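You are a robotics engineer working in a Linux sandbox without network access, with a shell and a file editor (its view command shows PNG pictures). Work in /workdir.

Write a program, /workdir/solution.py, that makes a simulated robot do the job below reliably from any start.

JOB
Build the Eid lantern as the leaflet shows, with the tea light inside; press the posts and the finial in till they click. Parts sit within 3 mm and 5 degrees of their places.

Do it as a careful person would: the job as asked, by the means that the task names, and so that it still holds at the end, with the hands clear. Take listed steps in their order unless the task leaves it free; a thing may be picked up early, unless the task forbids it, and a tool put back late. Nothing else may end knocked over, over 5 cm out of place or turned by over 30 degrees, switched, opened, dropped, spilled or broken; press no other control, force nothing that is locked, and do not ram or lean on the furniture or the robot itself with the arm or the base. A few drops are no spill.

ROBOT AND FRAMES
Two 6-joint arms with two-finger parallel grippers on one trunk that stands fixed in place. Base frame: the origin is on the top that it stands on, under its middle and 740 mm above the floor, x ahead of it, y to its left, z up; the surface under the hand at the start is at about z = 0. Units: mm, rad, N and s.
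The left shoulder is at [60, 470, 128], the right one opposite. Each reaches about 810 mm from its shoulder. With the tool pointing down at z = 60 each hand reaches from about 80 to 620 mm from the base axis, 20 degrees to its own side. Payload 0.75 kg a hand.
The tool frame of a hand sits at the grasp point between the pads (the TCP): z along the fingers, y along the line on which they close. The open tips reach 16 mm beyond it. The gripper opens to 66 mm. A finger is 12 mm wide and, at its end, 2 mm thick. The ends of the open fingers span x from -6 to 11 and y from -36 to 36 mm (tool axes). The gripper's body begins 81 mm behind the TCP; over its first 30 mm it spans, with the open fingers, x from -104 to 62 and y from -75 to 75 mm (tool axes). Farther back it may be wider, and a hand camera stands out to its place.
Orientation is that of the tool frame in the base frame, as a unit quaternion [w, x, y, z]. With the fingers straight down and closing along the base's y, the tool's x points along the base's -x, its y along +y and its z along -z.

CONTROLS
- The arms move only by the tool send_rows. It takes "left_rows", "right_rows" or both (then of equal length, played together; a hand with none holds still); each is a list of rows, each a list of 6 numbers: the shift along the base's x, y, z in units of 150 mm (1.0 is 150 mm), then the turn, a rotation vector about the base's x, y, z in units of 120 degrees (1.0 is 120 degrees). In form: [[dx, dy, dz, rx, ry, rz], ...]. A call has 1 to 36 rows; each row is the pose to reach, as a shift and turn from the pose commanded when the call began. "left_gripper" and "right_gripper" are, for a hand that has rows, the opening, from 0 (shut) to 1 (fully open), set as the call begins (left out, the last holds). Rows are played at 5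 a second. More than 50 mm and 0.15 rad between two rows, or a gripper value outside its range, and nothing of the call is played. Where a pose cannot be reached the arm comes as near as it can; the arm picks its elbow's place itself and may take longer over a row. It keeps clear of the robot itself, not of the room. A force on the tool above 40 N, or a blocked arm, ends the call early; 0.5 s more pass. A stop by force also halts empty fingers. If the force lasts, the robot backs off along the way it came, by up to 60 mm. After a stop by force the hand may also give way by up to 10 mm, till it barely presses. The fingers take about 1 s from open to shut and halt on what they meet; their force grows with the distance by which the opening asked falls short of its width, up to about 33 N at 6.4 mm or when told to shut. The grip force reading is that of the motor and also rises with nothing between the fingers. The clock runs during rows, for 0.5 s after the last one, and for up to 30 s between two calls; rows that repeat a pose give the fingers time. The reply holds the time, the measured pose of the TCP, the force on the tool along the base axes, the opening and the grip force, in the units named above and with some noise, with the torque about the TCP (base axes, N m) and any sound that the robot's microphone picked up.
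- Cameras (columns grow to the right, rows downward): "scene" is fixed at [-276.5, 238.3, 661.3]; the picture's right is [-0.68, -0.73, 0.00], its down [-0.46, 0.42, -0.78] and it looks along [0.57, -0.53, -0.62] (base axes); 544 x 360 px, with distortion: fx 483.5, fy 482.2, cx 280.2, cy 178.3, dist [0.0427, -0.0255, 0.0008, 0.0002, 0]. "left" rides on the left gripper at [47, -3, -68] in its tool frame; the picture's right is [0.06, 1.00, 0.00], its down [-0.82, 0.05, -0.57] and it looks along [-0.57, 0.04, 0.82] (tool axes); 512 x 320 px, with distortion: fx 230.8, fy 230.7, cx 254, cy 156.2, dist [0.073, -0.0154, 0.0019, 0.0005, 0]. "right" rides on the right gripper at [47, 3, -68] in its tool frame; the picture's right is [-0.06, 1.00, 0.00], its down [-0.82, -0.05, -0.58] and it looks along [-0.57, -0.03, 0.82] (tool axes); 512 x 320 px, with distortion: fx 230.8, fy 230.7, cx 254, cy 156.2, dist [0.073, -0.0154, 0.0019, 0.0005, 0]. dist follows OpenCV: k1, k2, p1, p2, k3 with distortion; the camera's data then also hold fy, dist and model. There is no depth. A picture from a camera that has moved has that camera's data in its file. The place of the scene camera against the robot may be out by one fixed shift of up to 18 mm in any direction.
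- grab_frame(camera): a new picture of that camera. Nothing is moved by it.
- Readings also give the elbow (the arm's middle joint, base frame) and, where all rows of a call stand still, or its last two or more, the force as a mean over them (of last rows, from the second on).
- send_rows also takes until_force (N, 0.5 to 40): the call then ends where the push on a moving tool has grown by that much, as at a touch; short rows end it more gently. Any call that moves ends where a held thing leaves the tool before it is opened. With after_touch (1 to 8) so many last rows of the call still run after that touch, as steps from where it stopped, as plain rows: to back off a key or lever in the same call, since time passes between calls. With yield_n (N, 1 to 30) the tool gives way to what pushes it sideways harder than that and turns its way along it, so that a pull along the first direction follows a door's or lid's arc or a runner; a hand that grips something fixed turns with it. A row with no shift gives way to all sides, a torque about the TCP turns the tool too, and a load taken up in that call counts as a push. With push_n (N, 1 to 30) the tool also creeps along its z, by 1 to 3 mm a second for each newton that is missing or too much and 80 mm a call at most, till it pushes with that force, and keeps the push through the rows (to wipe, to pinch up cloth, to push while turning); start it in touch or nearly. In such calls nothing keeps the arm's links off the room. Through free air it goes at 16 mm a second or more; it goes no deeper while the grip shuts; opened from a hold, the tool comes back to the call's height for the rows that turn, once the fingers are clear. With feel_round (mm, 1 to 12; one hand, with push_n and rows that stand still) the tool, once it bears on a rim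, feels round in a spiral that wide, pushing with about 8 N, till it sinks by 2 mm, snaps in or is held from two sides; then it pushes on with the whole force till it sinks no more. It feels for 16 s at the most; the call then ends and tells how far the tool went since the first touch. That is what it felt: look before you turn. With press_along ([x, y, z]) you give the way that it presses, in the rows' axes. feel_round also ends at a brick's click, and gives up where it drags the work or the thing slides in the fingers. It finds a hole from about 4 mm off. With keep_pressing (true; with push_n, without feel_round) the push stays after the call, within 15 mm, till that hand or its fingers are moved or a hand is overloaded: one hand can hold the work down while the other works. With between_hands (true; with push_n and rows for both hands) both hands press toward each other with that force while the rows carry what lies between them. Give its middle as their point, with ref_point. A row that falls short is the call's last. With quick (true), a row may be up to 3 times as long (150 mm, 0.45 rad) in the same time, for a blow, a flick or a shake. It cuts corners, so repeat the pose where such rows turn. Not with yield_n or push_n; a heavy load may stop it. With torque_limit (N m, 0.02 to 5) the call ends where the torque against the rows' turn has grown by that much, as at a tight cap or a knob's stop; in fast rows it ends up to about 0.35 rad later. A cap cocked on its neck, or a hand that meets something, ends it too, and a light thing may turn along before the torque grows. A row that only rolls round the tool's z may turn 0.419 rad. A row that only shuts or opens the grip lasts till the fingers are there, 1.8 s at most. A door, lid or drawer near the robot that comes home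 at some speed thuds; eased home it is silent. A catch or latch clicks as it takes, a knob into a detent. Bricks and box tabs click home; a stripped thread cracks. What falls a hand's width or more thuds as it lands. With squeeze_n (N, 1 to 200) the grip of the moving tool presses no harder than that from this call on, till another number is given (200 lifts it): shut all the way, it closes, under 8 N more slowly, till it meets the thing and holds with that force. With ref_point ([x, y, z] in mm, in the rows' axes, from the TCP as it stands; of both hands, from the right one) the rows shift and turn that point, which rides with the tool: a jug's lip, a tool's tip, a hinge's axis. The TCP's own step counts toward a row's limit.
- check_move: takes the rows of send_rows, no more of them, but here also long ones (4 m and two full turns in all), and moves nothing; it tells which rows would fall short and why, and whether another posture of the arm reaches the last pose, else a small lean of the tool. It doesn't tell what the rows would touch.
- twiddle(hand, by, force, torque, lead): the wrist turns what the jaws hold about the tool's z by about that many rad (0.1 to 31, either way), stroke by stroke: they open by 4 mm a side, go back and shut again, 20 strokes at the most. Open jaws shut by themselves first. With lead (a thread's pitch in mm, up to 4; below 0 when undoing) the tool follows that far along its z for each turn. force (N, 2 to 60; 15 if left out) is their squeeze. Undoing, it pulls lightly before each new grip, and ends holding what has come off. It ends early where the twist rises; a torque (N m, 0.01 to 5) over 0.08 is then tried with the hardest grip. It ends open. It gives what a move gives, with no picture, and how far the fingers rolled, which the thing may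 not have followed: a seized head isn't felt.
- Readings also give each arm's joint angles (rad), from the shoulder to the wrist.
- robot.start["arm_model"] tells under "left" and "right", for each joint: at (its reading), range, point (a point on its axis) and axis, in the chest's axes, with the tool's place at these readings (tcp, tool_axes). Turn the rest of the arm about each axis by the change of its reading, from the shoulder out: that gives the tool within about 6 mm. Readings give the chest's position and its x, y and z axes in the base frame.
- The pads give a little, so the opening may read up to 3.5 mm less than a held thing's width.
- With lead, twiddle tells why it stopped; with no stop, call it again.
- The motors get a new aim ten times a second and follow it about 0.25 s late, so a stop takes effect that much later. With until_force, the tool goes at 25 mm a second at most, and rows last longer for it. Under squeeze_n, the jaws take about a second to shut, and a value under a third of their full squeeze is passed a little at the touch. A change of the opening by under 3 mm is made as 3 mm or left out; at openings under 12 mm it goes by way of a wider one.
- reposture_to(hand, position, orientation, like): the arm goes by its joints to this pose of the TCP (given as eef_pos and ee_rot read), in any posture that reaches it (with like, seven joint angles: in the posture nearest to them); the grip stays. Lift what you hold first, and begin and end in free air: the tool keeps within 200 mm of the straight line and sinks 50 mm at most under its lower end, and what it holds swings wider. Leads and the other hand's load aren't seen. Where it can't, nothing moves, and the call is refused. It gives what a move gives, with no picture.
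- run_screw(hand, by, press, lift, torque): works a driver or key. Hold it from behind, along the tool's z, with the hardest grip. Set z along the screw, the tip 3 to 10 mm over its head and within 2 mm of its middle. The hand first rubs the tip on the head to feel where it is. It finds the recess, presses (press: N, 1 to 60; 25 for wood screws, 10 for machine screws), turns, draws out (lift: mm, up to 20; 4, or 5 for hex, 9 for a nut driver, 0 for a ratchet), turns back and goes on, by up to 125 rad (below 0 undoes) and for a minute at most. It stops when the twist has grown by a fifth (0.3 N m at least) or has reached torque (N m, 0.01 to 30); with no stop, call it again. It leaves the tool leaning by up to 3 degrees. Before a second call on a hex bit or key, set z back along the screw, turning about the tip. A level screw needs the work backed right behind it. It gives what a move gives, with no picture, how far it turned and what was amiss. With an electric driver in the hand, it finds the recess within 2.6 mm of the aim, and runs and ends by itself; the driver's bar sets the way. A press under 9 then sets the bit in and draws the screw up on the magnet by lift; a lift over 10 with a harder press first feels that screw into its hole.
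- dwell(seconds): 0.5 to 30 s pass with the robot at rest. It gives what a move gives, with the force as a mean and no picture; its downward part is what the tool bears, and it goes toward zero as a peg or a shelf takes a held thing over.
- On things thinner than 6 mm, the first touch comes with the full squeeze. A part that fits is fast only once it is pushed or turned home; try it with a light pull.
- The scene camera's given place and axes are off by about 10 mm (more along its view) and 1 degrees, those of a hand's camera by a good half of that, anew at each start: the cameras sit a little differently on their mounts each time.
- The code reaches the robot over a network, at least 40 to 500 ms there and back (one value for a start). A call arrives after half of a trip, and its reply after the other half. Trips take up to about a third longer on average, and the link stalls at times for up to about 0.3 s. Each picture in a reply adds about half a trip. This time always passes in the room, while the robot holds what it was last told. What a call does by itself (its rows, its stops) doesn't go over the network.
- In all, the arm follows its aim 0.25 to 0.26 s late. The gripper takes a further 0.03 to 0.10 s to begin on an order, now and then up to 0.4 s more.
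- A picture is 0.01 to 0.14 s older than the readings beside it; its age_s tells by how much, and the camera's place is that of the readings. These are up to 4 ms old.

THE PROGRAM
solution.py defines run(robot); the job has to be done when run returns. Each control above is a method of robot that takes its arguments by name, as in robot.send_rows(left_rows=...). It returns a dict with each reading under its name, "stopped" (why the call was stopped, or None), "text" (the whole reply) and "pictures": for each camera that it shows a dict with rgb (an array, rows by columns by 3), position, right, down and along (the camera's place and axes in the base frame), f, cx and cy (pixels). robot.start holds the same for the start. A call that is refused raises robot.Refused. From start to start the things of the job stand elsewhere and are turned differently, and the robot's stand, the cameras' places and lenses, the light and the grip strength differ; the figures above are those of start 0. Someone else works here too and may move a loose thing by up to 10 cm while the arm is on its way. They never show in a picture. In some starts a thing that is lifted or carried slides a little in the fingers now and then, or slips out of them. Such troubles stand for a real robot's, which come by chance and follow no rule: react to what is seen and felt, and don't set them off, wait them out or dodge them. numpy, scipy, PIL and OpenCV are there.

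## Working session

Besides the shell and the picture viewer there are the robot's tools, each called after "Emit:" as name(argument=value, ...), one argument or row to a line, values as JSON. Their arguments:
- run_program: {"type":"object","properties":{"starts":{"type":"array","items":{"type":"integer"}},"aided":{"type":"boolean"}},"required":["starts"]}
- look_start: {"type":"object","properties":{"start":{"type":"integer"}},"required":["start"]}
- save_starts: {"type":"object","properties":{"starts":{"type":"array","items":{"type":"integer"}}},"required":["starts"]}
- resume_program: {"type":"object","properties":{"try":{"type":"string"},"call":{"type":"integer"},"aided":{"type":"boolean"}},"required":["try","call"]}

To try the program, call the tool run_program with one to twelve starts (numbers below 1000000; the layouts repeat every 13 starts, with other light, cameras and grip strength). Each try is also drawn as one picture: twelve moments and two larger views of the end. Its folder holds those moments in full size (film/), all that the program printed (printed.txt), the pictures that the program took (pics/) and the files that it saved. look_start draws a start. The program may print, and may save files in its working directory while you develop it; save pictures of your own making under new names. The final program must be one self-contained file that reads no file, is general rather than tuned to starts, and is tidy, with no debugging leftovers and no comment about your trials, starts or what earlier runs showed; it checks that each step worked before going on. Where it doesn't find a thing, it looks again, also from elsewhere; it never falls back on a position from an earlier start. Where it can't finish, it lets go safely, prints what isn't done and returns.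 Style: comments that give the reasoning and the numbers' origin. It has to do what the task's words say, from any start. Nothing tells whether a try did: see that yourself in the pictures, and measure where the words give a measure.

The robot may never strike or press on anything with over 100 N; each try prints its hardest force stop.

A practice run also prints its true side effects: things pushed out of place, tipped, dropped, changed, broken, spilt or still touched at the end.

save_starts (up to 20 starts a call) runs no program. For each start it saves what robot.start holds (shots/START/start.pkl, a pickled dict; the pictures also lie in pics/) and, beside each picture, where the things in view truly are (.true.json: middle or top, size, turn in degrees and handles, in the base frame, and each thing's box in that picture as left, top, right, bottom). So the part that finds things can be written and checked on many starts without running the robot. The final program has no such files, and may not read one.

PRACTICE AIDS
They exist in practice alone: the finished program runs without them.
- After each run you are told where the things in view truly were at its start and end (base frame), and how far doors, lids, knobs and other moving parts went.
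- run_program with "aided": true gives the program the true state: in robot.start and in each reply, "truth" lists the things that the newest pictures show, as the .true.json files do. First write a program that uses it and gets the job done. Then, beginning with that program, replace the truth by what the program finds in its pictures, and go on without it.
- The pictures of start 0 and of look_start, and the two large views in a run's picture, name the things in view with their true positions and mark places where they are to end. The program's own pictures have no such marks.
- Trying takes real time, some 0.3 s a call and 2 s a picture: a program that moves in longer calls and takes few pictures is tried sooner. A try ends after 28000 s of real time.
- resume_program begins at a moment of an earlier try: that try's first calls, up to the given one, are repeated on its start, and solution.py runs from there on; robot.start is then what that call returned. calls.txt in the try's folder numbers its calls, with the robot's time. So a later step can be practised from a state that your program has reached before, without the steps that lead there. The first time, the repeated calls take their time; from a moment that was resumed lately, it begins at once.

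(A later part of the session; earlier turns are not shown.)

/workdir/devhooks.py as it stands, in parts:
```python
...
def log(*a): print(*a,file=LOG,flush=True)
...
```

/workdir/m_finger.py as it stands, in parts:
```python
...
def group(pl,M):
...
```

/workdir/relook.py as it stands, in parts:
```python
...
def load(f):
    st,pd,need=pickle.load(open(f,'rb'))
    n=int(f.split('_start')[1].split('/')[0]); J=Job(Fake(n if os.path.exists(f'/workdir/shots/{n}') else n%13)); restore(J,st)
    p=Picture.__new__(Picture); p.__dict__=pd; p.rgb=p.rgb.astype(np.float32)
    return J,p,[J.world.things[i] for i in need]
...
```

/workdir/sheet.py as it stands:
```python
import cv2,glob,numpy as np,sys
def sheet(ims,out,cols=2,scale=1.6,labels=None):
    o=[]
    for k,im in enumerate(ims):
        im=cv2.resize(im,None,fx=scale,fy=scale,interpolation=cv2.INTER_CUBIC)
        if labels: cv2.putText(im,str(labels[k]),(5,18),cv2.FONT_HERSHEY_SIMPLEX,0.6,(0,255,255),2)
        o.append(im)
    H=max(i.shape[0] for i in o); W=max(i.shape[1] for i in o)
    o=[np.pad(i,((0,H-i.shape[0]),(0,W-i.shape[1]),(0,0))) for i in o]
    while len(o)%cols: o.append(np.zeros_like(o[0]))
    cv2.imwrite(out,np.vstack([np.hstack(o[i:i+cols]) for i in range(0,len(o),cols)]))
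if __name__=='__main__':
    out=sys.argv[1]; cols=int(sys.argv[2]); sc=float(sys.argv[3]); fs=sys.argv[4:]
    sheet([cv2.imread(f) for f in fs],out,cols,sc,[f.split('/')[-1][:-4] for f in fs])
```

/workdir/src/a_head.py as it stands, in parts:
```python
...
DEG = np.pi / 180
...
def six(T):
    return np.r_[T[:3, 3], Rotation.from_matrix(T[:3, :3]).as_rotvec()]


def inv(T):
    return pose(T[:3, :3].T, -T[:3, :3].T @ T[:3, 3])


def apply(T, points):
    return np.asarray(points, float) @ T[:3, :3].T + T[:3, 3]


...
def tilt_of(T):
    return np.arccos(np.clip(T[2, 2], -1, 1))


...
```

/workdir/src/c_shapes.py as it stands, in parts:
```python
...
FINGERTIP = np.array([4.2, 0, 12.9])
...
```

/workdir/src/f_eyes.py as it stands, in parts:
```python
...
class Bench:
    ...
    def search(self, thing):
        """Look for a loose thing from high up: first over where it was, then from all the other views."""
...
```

```bash
cd /workdir && for s in 1 2 3 4; do echo "== $s"; grep -h "seated\|checkpoint\|MISSING\|MOVED\|heard" runs/025_start$s/log.txt | cut -c1-220; done
```

```text
== 1
== checkpoint survey call 12 t 15.4
== checkpoint free call 30 t 63.7
 51   88.9 push     held [42.22 41.96 18.05] [0.06 0.14 0.02] F [ 0.9  0.3 15.3] o15.1  heard: snap
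 78  125.6 push     held [ 42.37 -42.46  17.6 ] [0.13 1.08 0.03] F [ 1.5  1.6 14.9] o15.1  heard: snap
104  158.6 push     held [-42.    42.32  18.28] [-0.61  0.12 -0.02] F [ 1.3  1.9 16.8] o15.1  heard: snap
130  194.9 push     held [-41.52 -42.32  17.71] [0.15 0.42 0.01] F [ 2.7  1.  17.4] o15.1  heard: snap
== checkpoint posts call 133 t 201.1
  seated [ 0.73 -0.16 17.73 -0.08  0.18  0.  ]
== checkpoint tea call 161 t 237.3
  seated [-0.   -0.13 -0.6  -0.06  0.03 -0.06]
  seated [ 0.   -0.01  0.15  0.04 -0.03  0.05]
  seated [ 0.   -0.04 -0.15  0.02 -0.03  0.04]
  seated [-0.   -0.04 -0.4   0.03  0.05 -0.08]
== checkpoint panels call 285 t 397.5
  seated [-0.55  0.24  0.28  0.19  0.1   0.36]
== checkpoint roof call 315 t 438.7
351  489.3 push     held [  0.06  -0.38 173.8 ] [-0.34  0.22 -0.03] F [-2.2 -4.1 17.6] o16.2  heard: snap
  seated [  0.     0.    62.     0.     0.   180.01]
== 2
== checkpoint survey call 12 t 14.3
== checkpoint free call 12 t 14.3
 36   59.0 push     held [42.23 42.   17.73] [ 0.99 -0.55 -1.23] F [ 1.6  1.8 13.6] o15.3  heard: snap
 60   91.2 push     held [ 42.27 -42.04  17.64] [ 0.19 -0.08 -0.37] F [ 1.8  1.5 15.4] o15.3  heard: snap
 85  127.5 push     held [-42.82  41.84  18.33] [ 0.01 -0.35  0.34] F [ 1.6  1.  16.7] o15.3  heard: snap
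110  163.5 push     held [-41.26 -42.58  18.29] [0.32 0.27 0.74] F [ 0.3  0.3 18. ] o15.3  heard: snap
== checkpoint posts call 113 t 169.8
  seated [ 0.02  0.68 17.52 -0.03  0.21  0.  ]
== checkpoint tea call 136 t 201.3
  seated [-0.   -0.06 -0.58 -0.01  0.01 -0.01]
  seated [-0.    0.03  0.25  0.04  0.   -0.  ]
  seated [ 0.   -0.01  0.33  0.01 -0.17  0.27]
  seated [ 0.   -0.02 -0.03  0.02 -0.01  0.01]
== checkpoint panels call 277 t 386.8
  seated [ 0.37 -0.23 -0.3   0.08  0.13  0.06]
== checkpoint roof call 305 t 428.0
    J.set_finial(purple); log('  seated',six(J.finial.pose)*K)
== 3
== checkpoint survey call 12 t 15.4
== checkpoint free call 30 t 57.5
 54   88.0 push     held [42.25 42.12 17.57] [ 0.87 -0.62  0.05] F [ 1.5  1.7 13.6] o15.1  heard: snap
 80  127.9 push     held [ 42.39 -41.79  19.19] [-0.63  0.43  0.03] F [ 1.4  1.1 17. ] o15.1  heard: snap
105  166.7 push     held [-42.52  42.98  18.16] [-0.3  -0.15 -0.31] F [ 0.6  0.4 19.5] o15.1  heard: snap
131  208.6 push     held [-42.13 -42.45  18.1 ] [-0.29  1.1   0.17] F [ 2.1  0.6 15.7] o15.1  heard: snap
== checkpoint posts call 134 t 215.1
  seated [-0.14 -0.56 17.67 -0.62 -0.28  0.  ]
== checkpoint tea call 163 t 254.0
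  seated [-0.    0.01  0.67  0.02 -0.12  0.22]
  seated [ 0.    0.08  0.74  0.09  0.03 -0.05]
  seated [-0.   -0.08  0.06 -0.    0.03 -0.05]
  seated [ 0.   -0.02  0.93  0.02 -0.1   0.18]
== checkpoint panels call 294 t 444.3
305   look base 1.00/2 post 0.95/101 post 0.94/32 purple 0.86/80 purple 0.76/29 green  0.78/81 s2.3 MISSING ['roof'] grip [0. 0. 0. 0. 0. 0.] -> held [-111.29   29.11  149.78] [-0.03  0.62 -0.02]
    J.set_roof(); log('  seated',six(inv(J.ROOF_SEAT)@J.roof.pose)*K); checkpoint(J,'roof')
== 4
== checkpoint survey call 12 t 16.2
== checkpoint free call 31 t 61.0
 54   92.8 push     held [40.63 43.26 18.09] [-0.04 -0.54  0.71] F [ 0.6  2.5 18.5] o15.2  heard: snap
 78  124.5 push     held [ 42.16 -41.93  17.79] [0.23 0.46 0.43] F [ 1.7  2.4 14.6] o15.2  heard: snap
101  155.9 push     held [-42.36  42.64  18.07] [-0.16  0.26  0.14] F [ 0.9  2.1 14.7] o15.2  heard: snap
126  191.9 push     held [-42.5  -41.18  17.85] [ 0.59 -0.58  0.5 ] F [ 0.1  0.2 18.4] o15.2  heard: snap
== checkpoint posts call 129 t 198.0
  seated [ 0.32  0.31 17.83  0.24  0.18  0.  ]
== checkpoint tea call 151 t 229.7
  seated [ 0.   -0.02 -0.13  0.1  -0.   -0.  ]
  seated [ 0.    0.05  1.29  0.15  0.06 -0.09]
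  seated [ 0.   -0.05  0.69  0.03 -0.15  0.19]
  seated [ 0.   -0.03  0.14  0.05 -0.23  0.33]
== checkpoint panels call 283 t 403.4
  seated [-0.18 -1.3  -0.31  0.16 -0.23  0.64]
== checkpoint roof call 311 t 442.7
335  481.0 push     held [  0.06  -1.34 173.1 ] [ 0.45 -0.82  1.96] F [-4.4 -3.4 20. ] o16.4  heard: snap
  seated [  0.     0.    62.     0.     0.   180.01]
```

```bash
cd /workdir && sed -n '/checkpoint roof/,$p' runs/025_start2/log.txt | cut -c1-200; tail -30 runs/025_start3/log.txt | cut -c1-200
```

```text
== checkpoint roof call 305 t 428.0
306  434.5 travel   tool [ 151.7 -273.3   78.2] F [0.1 0.9 1. ] o27.2  
307   look finial 0.93/68 s2.1   -> tool [ 151.7 -274.    78.5]
308  436.6 straight tool [ 151.2 -273.9   36. ] F [0.2 0.6 0.7] o27.2  
309   look finial 0.68/133 s3.9   -> tool [ 150.8 -274.4   36.1]
310  437.9 straight tool [ 151.6 -273.7   20. ] F [-0.8  1.2  9.8] o27.0  
311  439.5 relax    tool [ 150.8 -273.5   18.9] F [0.2 0.4 0.5] o16.4  
312  441.4 straight held [-90.87 171.44  28.08] [ 91.71 -14.52 -21.95] F [-0.2 -1.5 -1.4] o16.4  
313  449.2 travel   held [  0.56   0.53 202.68] [ 0.69  0.01 -0.08] F [-0.1  0.   1.8] o16.4  
314   look roof 0.86/172 finial 0.71/120 s4.5  grip [ 1.36 -0.07 -2.71 -4.46  2.31  4.71] -> held [  0.59   0.82 205.05] [-1.75 -1.45 -6.37]
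315  451.2 straight held [  0.59  -0.19 190.35] [ 0.21 -0.17  0.13] F [ 0.6  2.2 -0.6] o16.4  
316   look roof 0.93/206 finial 0.72/121 s1.8  grip [ 0.1  -0.03 -0.14 -0.24  0.1   0.21] -> held [  0.47   0.17 190.22] [ 0.21 -0.18 -0.16]
317  452.8 inch     held [  1.05  -0.04 189.38] [ 0.11 -0.05  0.08] F [ 0.2  1.3 -0.2] o16.4  
318  453.8 inch     held [ -0.3   -0.23 187.05] [0.11 0.22 0.33] F [0.4 1.7 0.9] o16.4  
319  454.9 inch     held [  0.49  -0.41 186.96] [ 0.05 -0.26  0.21] F [0.  1.1 0.5] o16.4  
320  455.9 inch     held [ -0.06  -0.59 185.53] [ 0.07 -0.41  0.17] F [0.4 0.2 1. ] o16.4  
321  456.9 inch     held [  1.1   -0.48 184.01] [ 0.08 -0.45  0.33] F [0.4 0.3 0.3] o16.4  
322  458.0 inch     held [  0.22  -0.5  181.36] [ 0.1  -0.45  0.34] F [-0.8  1.2  0.7] o16.4  
323  459.0 inch     held [ -0.05  -0.62 178.82] [ 0.06 -0.51  0.24] F [0.2 0.7 1.5] o16.4  
324  460.3 inch     held [  0.36  -0.75 176.28] [ 0.06 -0.47  0.09] F [-0.4  0.1  0.8] o16.4  
325  461.3 inch     held [  0.23  -0.96 175.46] [ 0.08 -0.57  0.15] F [-0.8  1.3  1. ] o16.4  
326  462.7 push     held [  0.21  -0.85 174.54] [ 0.09 -0.62  0.05] F [ 0.3 -0.5  7.6] o16.4  
327   look roof 0.94/229 finial 0.64/120 s1.2  grip [ 0.09  0.   -0.1  -0.34  0.19  0.07] -> held [  0.4   -0.51 174.49] [-0.04 -0.53 -0.1 ]
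328  464.9 push     held [  0.8   -1.03 174.21] [-0.11 -0.75 -0.08] F [-0.8 -2.3 16.2] o16.2  
329  466.4 push     held [  1.51  -1.31 174.34] [-0.2  -0.75  0.18] F [-3.9 -3.7 22.3] o16.2  
330  467.8 push     held [  1.95  -1.53 174.23] [-0.17 -0.99  0.45] F [-4.4 -4.2 26.3] o16.2  
331  469.2 push     held [  2.25  -1.68 173.96] [-0.35 -0.99  0.73] F [-6.4 -4.6 31.8] o16.2  
332  470.6 push     held [  2.72  -2.1  173.88] [-0.41 -1.3   0.9 ] F [-6.7 -5.8 35.8] o16.2  
333  473.5 relax    held [  2.74  -1.99 174.49] [-0.41 -1.34  1.05] F [0.2 1.  1.7] o16.4  
334  474.9 relax    held [  2.53  -2.25 174.7 ] [-0.47 -1.3   0.89] F [ 0.  -0.1  0.5] o16.4  
335  476.4 push     held [  2.8   -2.18 174.29] [-0.4  -1.44  1.11] F [-0.9 -1.2 15.7] o16.2  
336  477.8 push     held [  3.05  -2.42 174.19] [-0.36 -1.62  1.48] F [-2.6 -3.2 20.9] o16.2  
337  479.2 push     held [  3.36  -2.76 174.08] [-0.34 -1.82  1.59] F [-4.1 -4.2 26.3] o16.2  
338  480.6 push     held [  3.53  -2.94 174.1 ] [-0.43 -1.93  1.65] F [-4.6 -4.3 29.6] o16.2  
339  482.1 push     held [  4.07  -3.12 173.9 ] [-0.39 -2.11  2.02] F [-6.4 -5.4 35.2] o16.4  
340  484.9 relax    held [  4.14  -2.92 174.63] [-0.5  -2.12  2.03] F [-0.4  0.2  1.7] o16.2  
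341  486.3 relax    held [  4.02  -2.84 174.71] [-0.4  -2.11  2.02] F [-0.  -0.8  0.3] o16.2  
342  487.8 push     held [  4.15  -2.8  174.3 ] [-0.39 -2.21  2.07] F [-0.2 -1.7 14.2] o16.4  
343  489.2 push     held [  4.25  -2.79 174.2 ] [-0.38 -2.21  2.07] F [-1.  -2.1 18.8] o16.2  
344  490.7 push     held [  4.41  -2.96 174.1 ] [-0.37 -2.31  2.13] F [-2.5 -3.8 25.2] o16.2  
345  492.1 push     held [  4.39  -3.26 174.02] [-0.47 -2.21  2.34] F [-4.3 -3.9 30.2] o16.4  
346  493.6 push     held [  4.67  -3.41 173.92] [-0.46 -2.2   2.6 ] F [-5.3 -5.1 35.1] o16.4  
347  496.4 relax    held [  4.76  -3.29 174.43] [-0.47 -2.14  2.69] F [0.1 0.2 1.8] o16.2  
348  497.8 relax    held [  4.86  -3.17 174.53] [-0.46 -2.3   2.65] F [-0.2 -0.5  0.8] o16.2  
Traceback (most recent call last):
  File "solution.py", line 1628, in run
    J.set_finial(purple); log('  seated',six(J.finial.pose)*K)
    ~~~~~~~~~~~~^^^^^^^^
  File "solution.py", line 1514, in set_finial
    raise Trouble("the finial does not click")
<run_path>.Trouble: the finial does not click

305   look base 1.00/2 post 0.95/100 post 0.97/34 purple 0.87/79 purple 0.73/30 green  0.78/81 roof 0.94/418 s4.7  grip [ 0.14  0.19  2.55 -0.18  0.1   4.49] -> held [-111.19   29.27  147.28] [ 0.14  
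306  471.4 straight held [ -0.26  -0.79 143.01] [ 0.18  0.16 -0.33] F [-2.6 -1.  -2. ] o26.9  
307  472.7 straight held [ -1.44   1.21 127.02] [-0.05  0.02  0.14] F [3.2 1.8 0.7] o26.9  
308  473.8 inch     held [ -1.11   1.32 125.02] [0.07 0.03 0.04] F [3.3 3.1 0.2] o26.9  
309  474.9 inch     held [ -0.91   1.43 122.92] [0.07 0.03 0.05] F [2.8 2.5 0.8] o26.9  
310  476.0 inch     held [ -0.66   0.87 121.26] [ 0.18 -0.19  0.65] F [3.  2.4 0. ] o26.9  
311  477.0 inch     held [ -0.55   0.68 120.26] [ 0.18 -0.19  0.77] F [3.1 0.8 0.5] o26.9  
312  478.1 inch     held [ -0.55   0.68 120.36] [ 0.18 -0.19  0.77] F [ 0.8  1.5 -0.9] o26.9  
313  479.2 inch     held [ -0.51   0.35 120.28] [ 0.19 -0.31  0.77] F [1.9 1.2 0.5] o26.9  
314  480.3 inch     held [ -0.02  -0.23 120.21] [ 0.31 -0.41  0.77] F [2.4 0.9 0.6] o26.9  
315  481.4 inch     held [ -0.03  -0.98 118.73] [ 0.43 -0.51  0.79] F [1.7 1.6 1. ] o26.9  
316  482.5 inch     held [ -0.4  -0.4 115.5] [ 0.31 -0.41  0.81] F [2.4 2.2 0.4] o26.9  
317  483.6 inch     held [ -0.36  -0.45 113.62] [ 0.43 -0.51  0.82] F [2.6 1.5 0.3] o26.9  
318  484.7 inch     held [ -0.35  -1.22 111.36] [ 0.35 -0.75  0.73] F [2.3 0.5 2.6] o26.9  
319  486.2 push     held [ -0.35  -1.22 111.36] [ 0.35 -0.75  0.73] F [0.7 0.5 5.8] o26.9  
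320   look roof 0.95/415 s0.8  grip [ 0.75 -0.17  0.08  0.18  0.88  0.22] -> held [ -0.84   0.04 111.22] [0.11 0.19 0.53]
321  487.9 relax    tool [ 433.6 -204.3  173.2] F [-0.1  0.4 -1. ] o26.9  
322  489.4 relax    tool [ 434.3 -204.3  173.3] F [0.9 1.  0.2] o43.9  
323  491.3 straight tool [ 434.3 -203.1  218.8] F [-3.6 -0.9 -1.1] o43.9  
Traceback (most recent call last):
  File "solution.py", line 1627, in run
    J.set_roof(); log('  seated',six(inv(J.ROOF_SEAT)@J.roof.pose)*K); checkpoint(J,'roof')
    ~~~~~~~~~~^^
  File "solution.py", line 1502, in set_roof
    self.travel(self.arm.tool() @ shift(y=125))
    ~~~~~~~~~~~^^^^^^^^^^^^^^^^^^^^^^^^^^^^^^^^
  File "solution.py", line 1231, in travel
    raise Trouble(f"there is no free way to {T[:3, 3].round()}")
<run_path>.Trouble: there is no free way to [435. -78. 220.]
```

```bash
cd /workdir && cat relook.py | head -50; ls runs/025_start2 | head -80 | tr '\n' ' '; python3 sheet.py /tmp/s.png 2 1 runs/025_start2/fit_309.jpg runs/025_start2/fit_314.jpg runs/025_start2/fit_316.jpg runs/025_start2/fit_327.jpg
```

```text
from dev import *
import os
_c=os.getcwd(); os.chdir('/workdir/tmp'); exec(open('/workdir/devhooks.py').read().split("@hook(Arm,'send')")[0]); 
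_h=open('/workdir/devhooks.py').read(); exec(_h[_h.index('def overlay'):_h.index("@hook(World,'fit')")]); os.chdir(_c)
def load(f):
    st,pd,need=pickle.load(open(f,'rb'))
    n=int(f.split('_start')[1].split('/')[0]); J=Job(Fake(n if os.path.exists(f'/workdir/shots/{n}') else n%13)); restore(J,st)
    p=Picture.__new__(Picture); p.__dict__=pd; p.rgb=p.rgb.astype(np.float32)
    return J,p,[J.world.things[i] for i in need]
if __name__=='__main__':
    ims=[]; x0,y0,x1,y1,sc=map(int,sys.argv[1].split(','))
    for f in sys.argv[2:]:
        J,p,need=load(f); fit=J.world.fit(p,J.with_load(*need))
        print(f[-7:-4],' '.join('%s %.2f/%d'%(t.name[:6],fit.shares[t],fit.counts[t]) for t in fit.shares if fit.counts[t]),'s%.1f'%fit.surprise)
        ims.append(overlay(fit,p,sc)[y0*sc:y1*sc,x0*sc:x1*sc])
    sheet(ims,'/workdir/tmp/s.png',min(len(ims),max(1,1600//((x1-x0)*sc))),1)
calls.txt cp_free.pkl cp_panels.pkl cp_posts.pkl cp_roof.pkl cp_survey.pkl cp_tea.pkl film film.png fit_012.jpg fit_014.jpg fit_016.jpg fit_021.jpg fit_023.jpg fit_035.jpg fit_041.jpg fit_043.jpg fit_048.jpg fit_050.jpg fit_059.jpg fit_065.jpg fit_067.jpg fit_072.jpg fit_074.jpg fit_083.jpg fit_090.jpg fit_092.jpg fit_097.jpg fit_099.jpg fit_108.jpg fit_115.jpg fit_117.jpg fit_122.jpg fit_124.jpg fit_132.jpg fit_136.jpg fit_138.jpg fit_140.jpg fit_145.jpg fit_147.jpg fit_158.jpg fit_170.jpg fit_172.jpg fit_174.jpg fit_179.jpg fit_181.jpg fit_191.jpg fit_202.jpg fit_204.jpg fit_206.jpg fit_211.jpg fit_213.jpg fit_221.jpg fit_225.jpg fit_227.jpg fit_236.jpg fit_248.jpg fit_250.jpg fit_252.jpg fit_257.jpg fit_259.jpg fit_267.jpg fit_277.jpg fit_279.jpg fit_281.jpg fit_286.jpg fit_288.jpg fit_300.jpg fit_305.jpg fit_307.jpg fit_309.jpg fit_314.jpg fit_316.jpg fit_327.jpg log.txt look_014.pkl look_016.pkl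 look_021.pkl look_023.pkl look_035.pkl 
```

View /tmp/s.png

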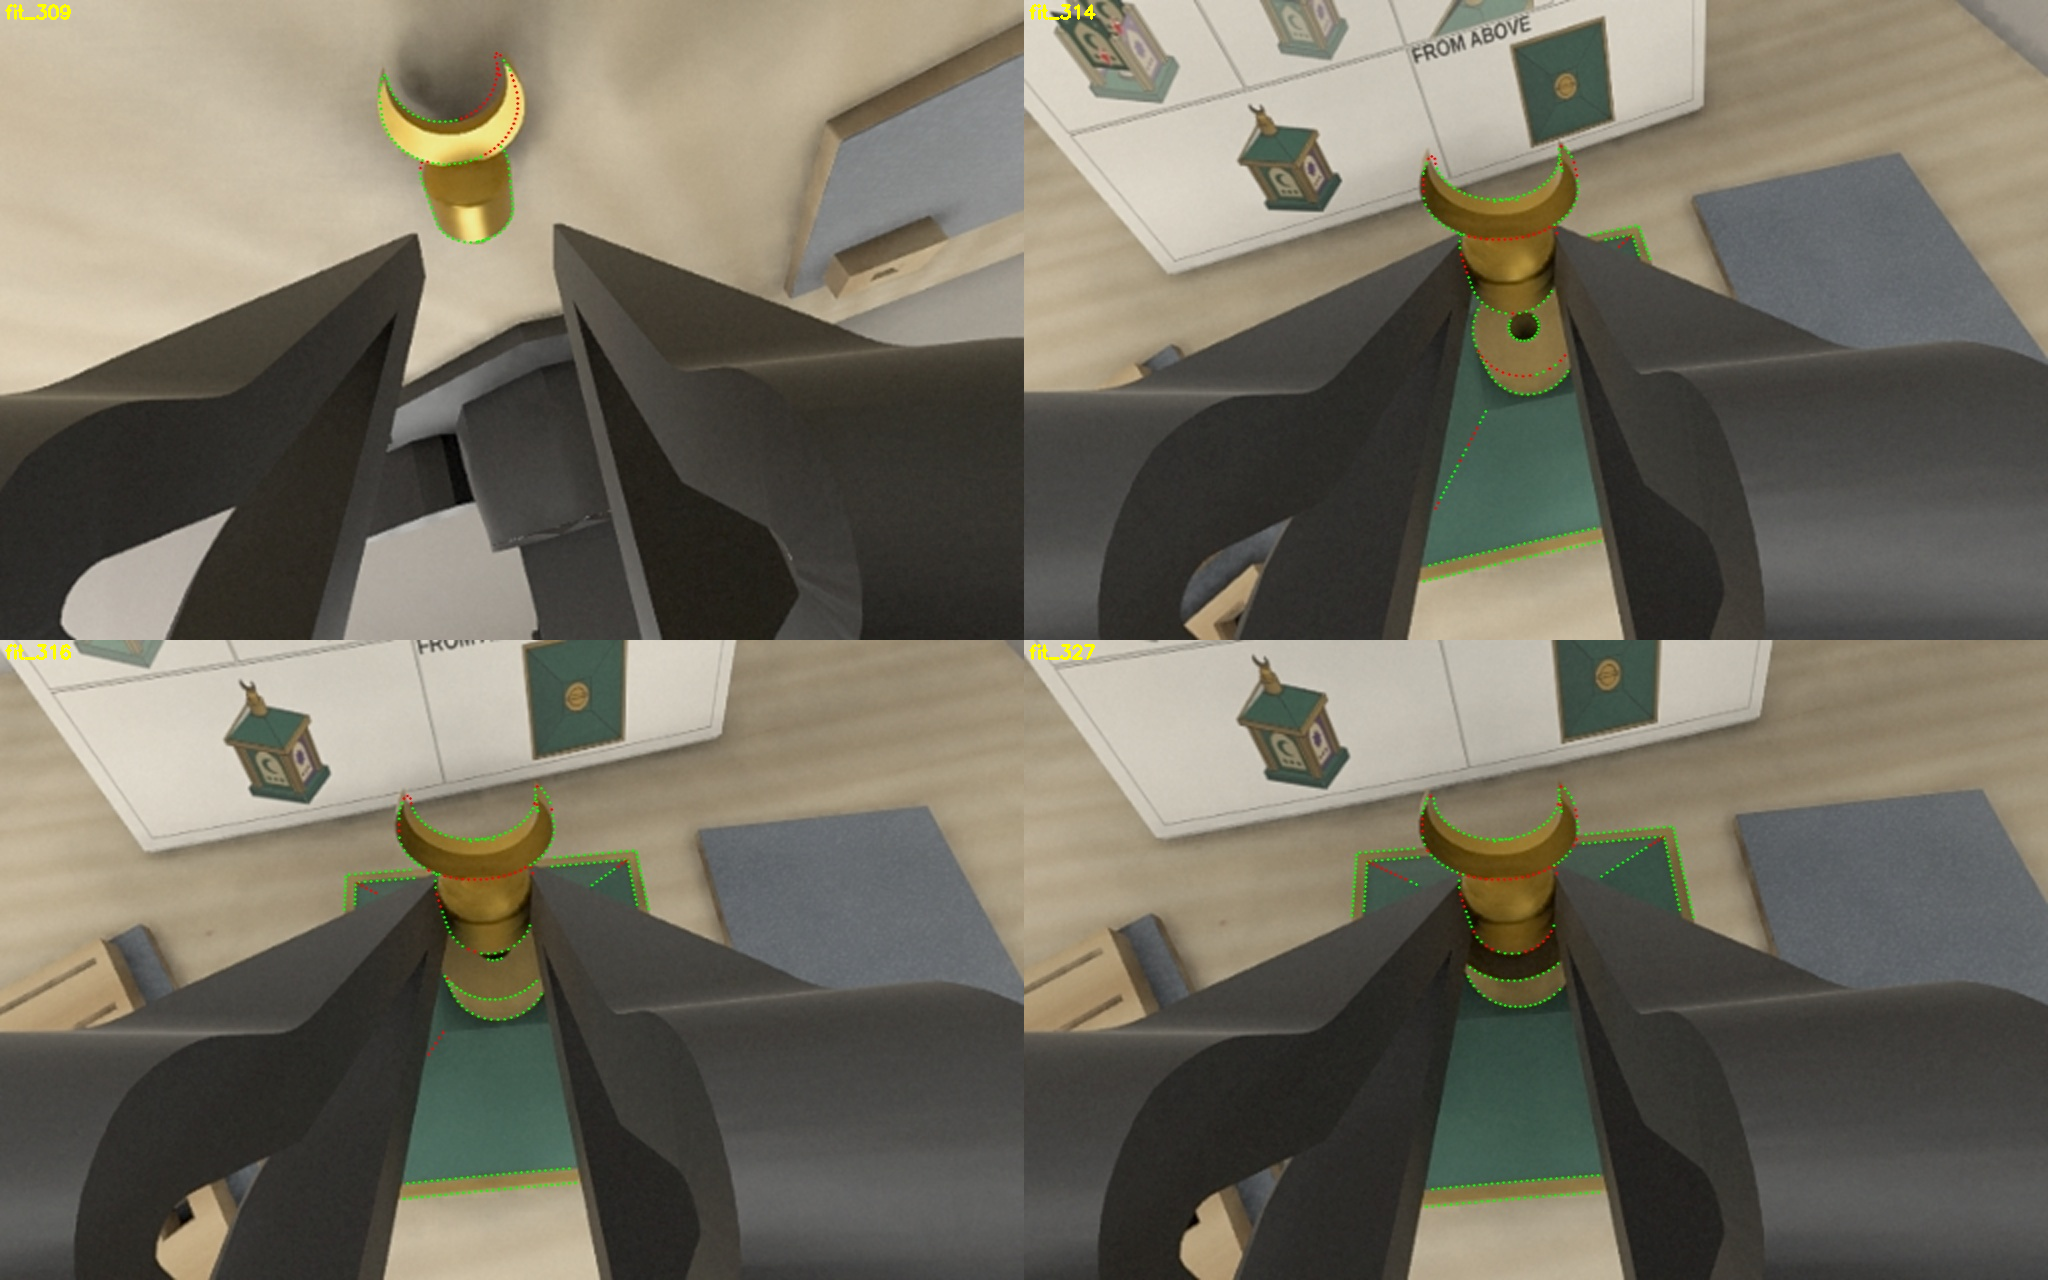

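```bash
cd /workdir && cat dev.py | head -40; cat > /tmp/t.py <<'E'
import sys; sys.path.insert(0,'/workdir')
from relook import *
import glob
for f in ['runs/025_start2/look_327.pkl']+[sorted(glob.glob(f'runs/025_start{s}/look_*.pkl'))[-1] for s in (1,4)]:
    J,p,need=load(f)
    T=inv(J.finial.pose)
    print(f,'tool in finial',six(T)*[1,1,1,57.3,57.3,57.3],'tip',apply(T,FINGERTIP))
    print(' lean',180-tilt_of(T)/DEG,' corners z',apply(T,[(9.1,9,12.9),(-0.8,9,12.9),(-18.3,13,-35)]).round(1).tolist())
E
python3 /tmp/t.py; for s in 1 4; do sed -n '/checkpoint roof/,$p' runs/025_start$s/log.txt | cut -c1-170 | grep -v inch; done
```

```text
import glob, pickle, sys, json
for f in sorted(glob.glob('/workdir/src/*.py')):
    exec(compile(open(f).read(), f, 'exec'))
np.set_printoptions(precision=2, suppress=True, linewidth=200)
from sheet import sheet
def qmat(q): return Rotation.from_quat([q[1],q[2],q[3],q[0]]).as_matrix()
def draw(fit, pic, scale=3, crop=None, gamma=0.75):
    im=(255*np.clip(pic.rgb/255,0,1)**gamma).astype(np.uint8)[:,:,::-1]
    im=cv2.resize(im,None,fx=scale,fy=scale,interpolation=cv2.INTER_CUBIC)
    for i,m in fit.marks.items():
        if m.picture is not pic or not len(m.points): continue
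        T=fit.items[i][2]
        g,w=m.choose(T,1.5); uv=pic.project(apply(T,m.points))
        for p,ww in zip(uv,w):
            c=tuple(int(v) for v in ((p+0.5)*scale-0.5)*16)
            cv2.circle(im,c,16,(0,255,0) if ww>0.15 else (0,0,255),-1,cv2.LINE_AA,4)
    if crop is not None:
        x0,y0,x1,y1=[int(c*scale) for c in crop]; im=im[y0:y1,x0:x1]
    return im
def resid(fit):
    out=[]
    for i,m in fit.marks.items():
        T=fit.items[i][2]; g,w=m.choose(T,1.5); r=g; k=w>0.15
        out.append(r[k])
    r=np.concatenate(out); return float(np.sqrt(np.mean(r**2))) if len(r) else 0
class Fake:
    def __init__(s,n): s.start=pickle.load(open(f'/workdir/shots/{n}/start.pkl','rb'))
def survey_data(n):
    f=sorted(glob.glob(f'/workdir/runs/01[23]_start{n}/out.pkl'))[-1]
    return pickle.load(open(f,'rb'))
def setup(n,D=None):
    D=survey_data(n) if D is None else D
    R=Arm(Fake(n),'right')
    R.gains=table_gains([d['data']['rgb'] for d in D[:5]])
    P=[]
    for d in D:
        class G:
            def grab_frame(s,camera): return {'pictures':{'right':d['data']}}
        R.robot=G(); R.read=d['read']; R.q=d['q']; R.opening=d['opening']
        P.append(R.look())
runs/025_start2/look_327.pkl tool in finial [  0.51  10.05   7.78  91.   -92.83  47.85] tip [-0.07 -3.06  4.34]
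 lean 57.29060324181171  corners z [[-9.0, -5.4, 8.7], [-9.1, -0.0, 0.4], [-10.9, 49.8, 11.7]]
runs/025_start1/look_350.pkl tool in finial [ -1.04   8.2    9.22 100.18 -87.16  53.47] tip [ 0.66 -4.78  5.65]
 lean 56.70949870050963  corners z [[-7.9, -8.6, 9.8], [-8.7, -3.3, 1.6], [-19.1, 45.4, 13.3]]
runs/025_start4/look_333.pkl tool in finial [ -1.63   9.99  10.03 101.8  -84.19  54.52] tip [ 0.57 -2.96  6.66]
 lean 57.590602829611626  corners z [[-7.7, -7.1, 11.0], [-8.9, -1.9, 2.7], [-21.2, 46.5, 13.7]]
== checkpoint roof call 315 t 438.7
316  447.0 travel   tool [ 303.8 -469.5   84.9] F [ 0.3 -0.7  0.3] o27.0  
317   look finial 0.93/46 s1.5   -> tool [ 303.1 -469.8   85.3]
318  449.0 straight tool [ 303.4 -470.9   44.4] F [0.9 0.  2. ] o27.0  
319   look finial 0.78/139 s4.4   -> tool [ 302.9 -471.    44.2]
320  450.2 straight tool [ 302.8 -470.5   25.8] F [ 0.4 -0.1  1.4] o27.0  
321  451.8 relax    tool [ 302.9 -470.7   25.8] F [-0.5 -0.4  0.5] o16.2  
322  453.6 straight held [-244.74 -183.63   37.22] [87.46 20.05 13.89] F [-0.2  0.4 -1.4] o16.2  
323  461.6 travel   held [ -2.38  -0.04 202.28] [ 0.07 -0.16  0.49] F [ 1.3 -0.6  1.5] o16.2  
324   look roof 0.97/144 finial 0.80/132 s2.4  grip [ 0.73 -0.03 -1.49 -2.37  0.3   2.22] -> held [ -1.25   0.54 204.  ] [-0.19 -0.58 -2.96]
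325  463.4 straight held [ -2.07  -0.02 190.18] [-0.23  0.03  0.68] F [-3.2 -1.9 -0.8] o16.2  
326   look roof 0.93/162 finial 0.79/131 s1.5  grip [ 0.05  0.02 -0.15 -0.03 -0.01  0.02] -> held [ -2.24   0.07 190.5 ] [-0.3   0.07  0.63]
333  471.3 push     held [  1.7   -0.47 184.08] [-0.17  0.94  1.02] F [-1.3 -2.3  8.7] o16.2  
334   look roof 0.93/189 finial 0.74/131 s0.6  grip [ 0.06 -0.02 -0.04 -0.02  0.1   0.07] -> held [  0.94  -0.51 183.89] [-0.32  0.9   1.03]
335  473.2 relax    held [  1.27  -0.7  184.24] [-0.28  0.87  1.06] F [2.2 0.5 1.9] o16.2  
336  474.4 straight held [ -0.74  -1.25 197.31] [0.12 0.98 1.39] F [-0.2  0.3 -2.4] o16.2  
337  475.5 travel   held [ -2.24  -0.82 204.15] [0.09 0.32 1.05] F [ 0.9 -0.4 -1.6] o16.2  
338   look roof 0.94/140 finial 0.79/131 s0.4  grip [-0.02  0.    0.06 -0.01 -0.02 -0.01] -> held [ -2.36  -0.67 203.92] [0.07 0.41 0.92]
339  477.2 straight held [ -0.85  -0.29 189.33] [-0.15  0.18  0.63] F [ 0.9 -0.4  0.7] o16.2  
340   look roof 0.91/163 finial 0.79/131 s1.0  grip [-0.01 -0.   -0.03  0.01 -0.04 -0.01] -> held [ -1.05  -0.29 189.27] [-0.11  0.26  0.63]
349  487.1 push     held [ -0.41   0.2  175.33] [-0.39  0.1   0.31] F [-0.8 -2.   9.7] o16.2  
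350   look roof 0.94/213 finial 0.68/131 s0.5  grip [-0.06  0.04  0.05 -0.34 -0.05  0.02] -> held [ -0.44   0.06 174.91] [-0.35  0.36  0.04]
351  489.3 push     held [  0.06  -0.38 173.8 ] [-0.34  0.22 -0.03] F [-2.2 -4.1 17.6] o16.2  heard: snap
352  492.1 relax    held [ -0.18  -0.41 173.94] [-0.6   0.15  0.08] F [-0.8  0.7  0.3] o16.2  
353  493.5 relax    held [ -0.15  -0.74 173.5 ] [-0.34  0.22 -0.03] F [0.4 0.1 0.1] o36.3  
354  495.3 straight tool [ 350.6 -184.3  226.5] F [ 1.   0.6 -1.8] o36.3  
  seated [  0.     0.    62.     0.     0.   180.01]
== checkpoint roof call 311 t 442.7
312  448.0 travel   tool [ 414.6 -548.7   78.8] F [ 0.7 -0.2  0.9] o27.0  
313   look finial 0.96/50 s1.9   -> tool [ 414.5 -548.8   78.6]
314  450.1 straight tool [ 414.4 -548.    35.6] F [-0.2 -0.4  1. ] o27.0  
315   look finial 0.72/158 s6.2   -> tool [ 414.6 -547.9   35.6]
316  451.4 straight tool [ 414.8 -548.4   17.5] F [ 0.8 -0.1  0.7] o27.0  
317  453.0 relax    tool [ 414.9 -548.7   17.3] F [-0.5 -0.2 -0.1] o16.4  
318  454.8 straight held [-339.87 -149.62   27.36] [ 86.76 -28.53 -35.15] F [-1.1  0.3 -2.5] o16.4  
319  464.0 travel   held [ -1.64  -1.28 201.96] [ 0.66 -0.5   0.84] F [-0.5  1.2  1. ] o16.4  
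320   look roof 0.85/205 finial 0.77/158 s3.3  grip [ 0.37 -0.13 -0.4  -3.96  0.24  4.24] -> held [ -3.35  -3.19 201.55] [ 0.57 -1.76 -4.75]
321  466.0 straight held [ -1.56  -2.18 190.07] [ 0.62 -0.36  0.57] F [0.2 2.3 0.4] o16.4  
322   look roof 0.90/227 finial 0.73/157 s2.3  grip [ 0.03 -0.   -0.04 -0.06 -0.    0.04] -> held [ -1.68  -2.81 190.22] [ 0.61 -0.35  0.52]
332  477.4 push     held [ -0.9   -1.94 174.38] [ 0.32 -0.67  0.98] F [0.2 0.3 7.7] o16.4  
333   look roof 0.96/242 finial 0.70/158 s1.5  grip [ 0.   -0.   -0.01 -0.06 -0.05 -0.02] -> held [ -0.86  -1.5  174.22] [ 0.28 -0.63  1.39]
334  479.6 push     held [ -0.1   -1.37 173.83] [ 0.44 -0.84  1.7 ] F [-1.5 -1.7 15.1] o16.4  
335  481.0 push     held [  0.06  -1.34 173.1 ] [ 0.45 -0.82  1.96] F [-4.4 -3.4 20. ] o16.4  heard: snap
336  483.8 relax    held [ -0.03  -1.59 173.29] [ 0.73 -0.92  2.16] F [-0.6 -0.7  0.9] o16.4  
337  485.3 relax    held [  0.18  -1.75 172.53] [ 0.89 -1.    2.21] F [-0.2 -0.3 -0.2] o36.3  
338  487.1 straight tool [ 270.7 -200.6  226. ] F [-1.3 -0.1 -2. ] o36.3  
  seated [  0.     0.    62.     0.     0.   180.01]
```

```bash
cd /workdir && cat > slides.py <<'E'
import sys,re,numpy as np
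for f in sys.argv[1:]:
    print('==',f); first=True
    for l in open(f+'/log.txt'):
        if ' tool ' in l and 'look' not in l: first=True
        m=re.search(r'grip \[([^\]]*)\]',l)
        if m and 'MISSING' not in l:
            v=np.array(m.group(1).split(),float)
            if np.abs(v[:3]).max()>(2 if first else 1) or np.abs(v[3:]).max()>(3 if first else 1.5): print(l[:4],'first' if first else '     ',re.findall(r'(\w+) +[\d.]+/\d+',l)[-1:],v)
            first=False
E
python3 slides.py runs/025_start{1,2,3,4}; sed -n '/checkpoint panels/,/^306/p' runs/025_start3/log.txt | cut -c1-250
```

```text
== runs/025_start1
 22  first ['li'] [ 0.07  0.16  0.71 -1.47  3.57 -0.09]
102        ['post'] [-0.24  0.42  3.21 -0.27 -0.21 -0.  ]
142  first ['li'] [ 0.83  0.01 -1.09 -1.09  3.36 -0.01]
213        ['li'] [-4.05 -0.73 -1.06  0.49 -2.26 -0.2 ]
243        ['li'] [-1.74 -0.89  0.52  0.5  -0.86 -0.05]
== runs/025_start2
132        ['li'] [-1.16 -0.06  1.41 -0.32  0.97 -0.01]
221        ['li'] [-1.34  0.73 -0.91 -0.43 -0.87 -0.29]
225        ['li'] [ 1.2  -0.03 -0.19  0.07  0.49  0.11]
227        ['li'] [ 1.07  0.07 -0.1  -0.01  0.53  0.06]
236        ['li'] [-1.57 -0.88 -0.7   0.56 -0.84 -0.  ]
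314  first ['finial'] [ 1.36 -0.07 -2.71 -4.46  2.31  4.71]
== runs/025_start3
 92  first ['post'] [ 0.9  -0.17  4.17  0.14 -0.17  0.06]
117  first ['post'] [ 0.58 -0.27  2.09  0.18  0.18  0.12]
143  first ['li'] [ 1.07  0.01 -0.94 -0.39  3.64 -0.06]
174        ['li'] [ 1.04  0.29 -0.3  -0.16  0.49  0.05]
246        ['li'] [-1.58 -0.52 -0.95  0.35 -0.95 -0.05]
305        ['roof'] [ 0.14  0.19  2.55 -0.18  0.1   4.49]
== runs/025_start4
 21  first ['finial'] [ 2.61 -0.14 -0.92  1.13  2.96 -0.87]
147        ['li'] [-1.73 -0.13  1.69 -0.12  0.85 -0.04]
171        ['li'] [-1.63 -2.46 -1.66  0.52 -1.42  2.71]
208        ['li'] [ 3.    0.83  0.5  -0.5   1.58  0.13]
320  first ['finial'] [ 0.37 -0.13 -0.4  -3.96  0.24  4.24]
== checkpoint panels call 294 t 444.3
295  450.3 travel   tool [ 204.4 -312.3  124.6] F [1.7 1.6 0.4] o49.8  
296   look roof 0.97/421 s3.3   -> tool [ 204.7 -313.1  124.6]
297  452.1 straight tool [ 204.1 -311.5   84.5] F [ 1.1 -1.1  1. ] o49.8  
298   look roof 0.97/457 s2.5   -> tool [ 203.7 -311.1   84.5]
299  453.6 straight tool [ 203.4 -310.8   64.4] F [-0.3  0.1  1.8] o49.8  
300  455.5 relax    tool [ 202.9 -310.7   64.3] F [ 0.  -0.3  0.2] o27.0  
301  457.4 straight held [-137.52  214.11   26.67] [ -2.6    3.   -20.76] F [-0.2 -0.5 -2.3] o27.0  
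302  462.1 travel   held [109.24  27.84 153.57] [-0.05 -0.16 -0.04] F [-3.6 -3.9 -2.4] o27.0  
303   look base 1.00/6 post 0.86/91 post 0.87/15 purple 0.89/61 green  1.00/60 purple 1.00/6 roof 0.95/416 s1.6  grip [ 0.2  -0.46 -0.16  0.4   0.12  0.33] -> held [109.01  27.96 153.48] [-0.4   0.14 -0.36]
304  465.5 travel   held [-110.26   28.09  149.83] [-0.09  0.42 -0.01] F [ 2.9  1.6 -0.2] o26.9  
305   look base 1.00/2 post 0.95/101 post 0.94/32 purple 0.86/80 purple 0.76/29 green  0.78/81 s2.3 MISSING ['roof'] grip [0. 0. 0. 0. 0. 0.] -> held [-111.29   29.11  149.78] [-0.03  0.62 -0.02]
305   look base 1.00/2 post 0.95/100 post 0.97/34 purple 0.87/79 purple 0.73/30 green  0.78/81 roof 0.94/418 s4.7  grip [ 0.14  0.19  2.55 -0.18  0.1   4.49] -> held [-111.19   29.27  147.28] [ 0.14  0.79 -4.51]
306  471.4 straight held [ -0.26  -0.79 143.01] [ 0.18  0.16 -0.33] F [-2.6 -1.  -2. ] o26.9  
```

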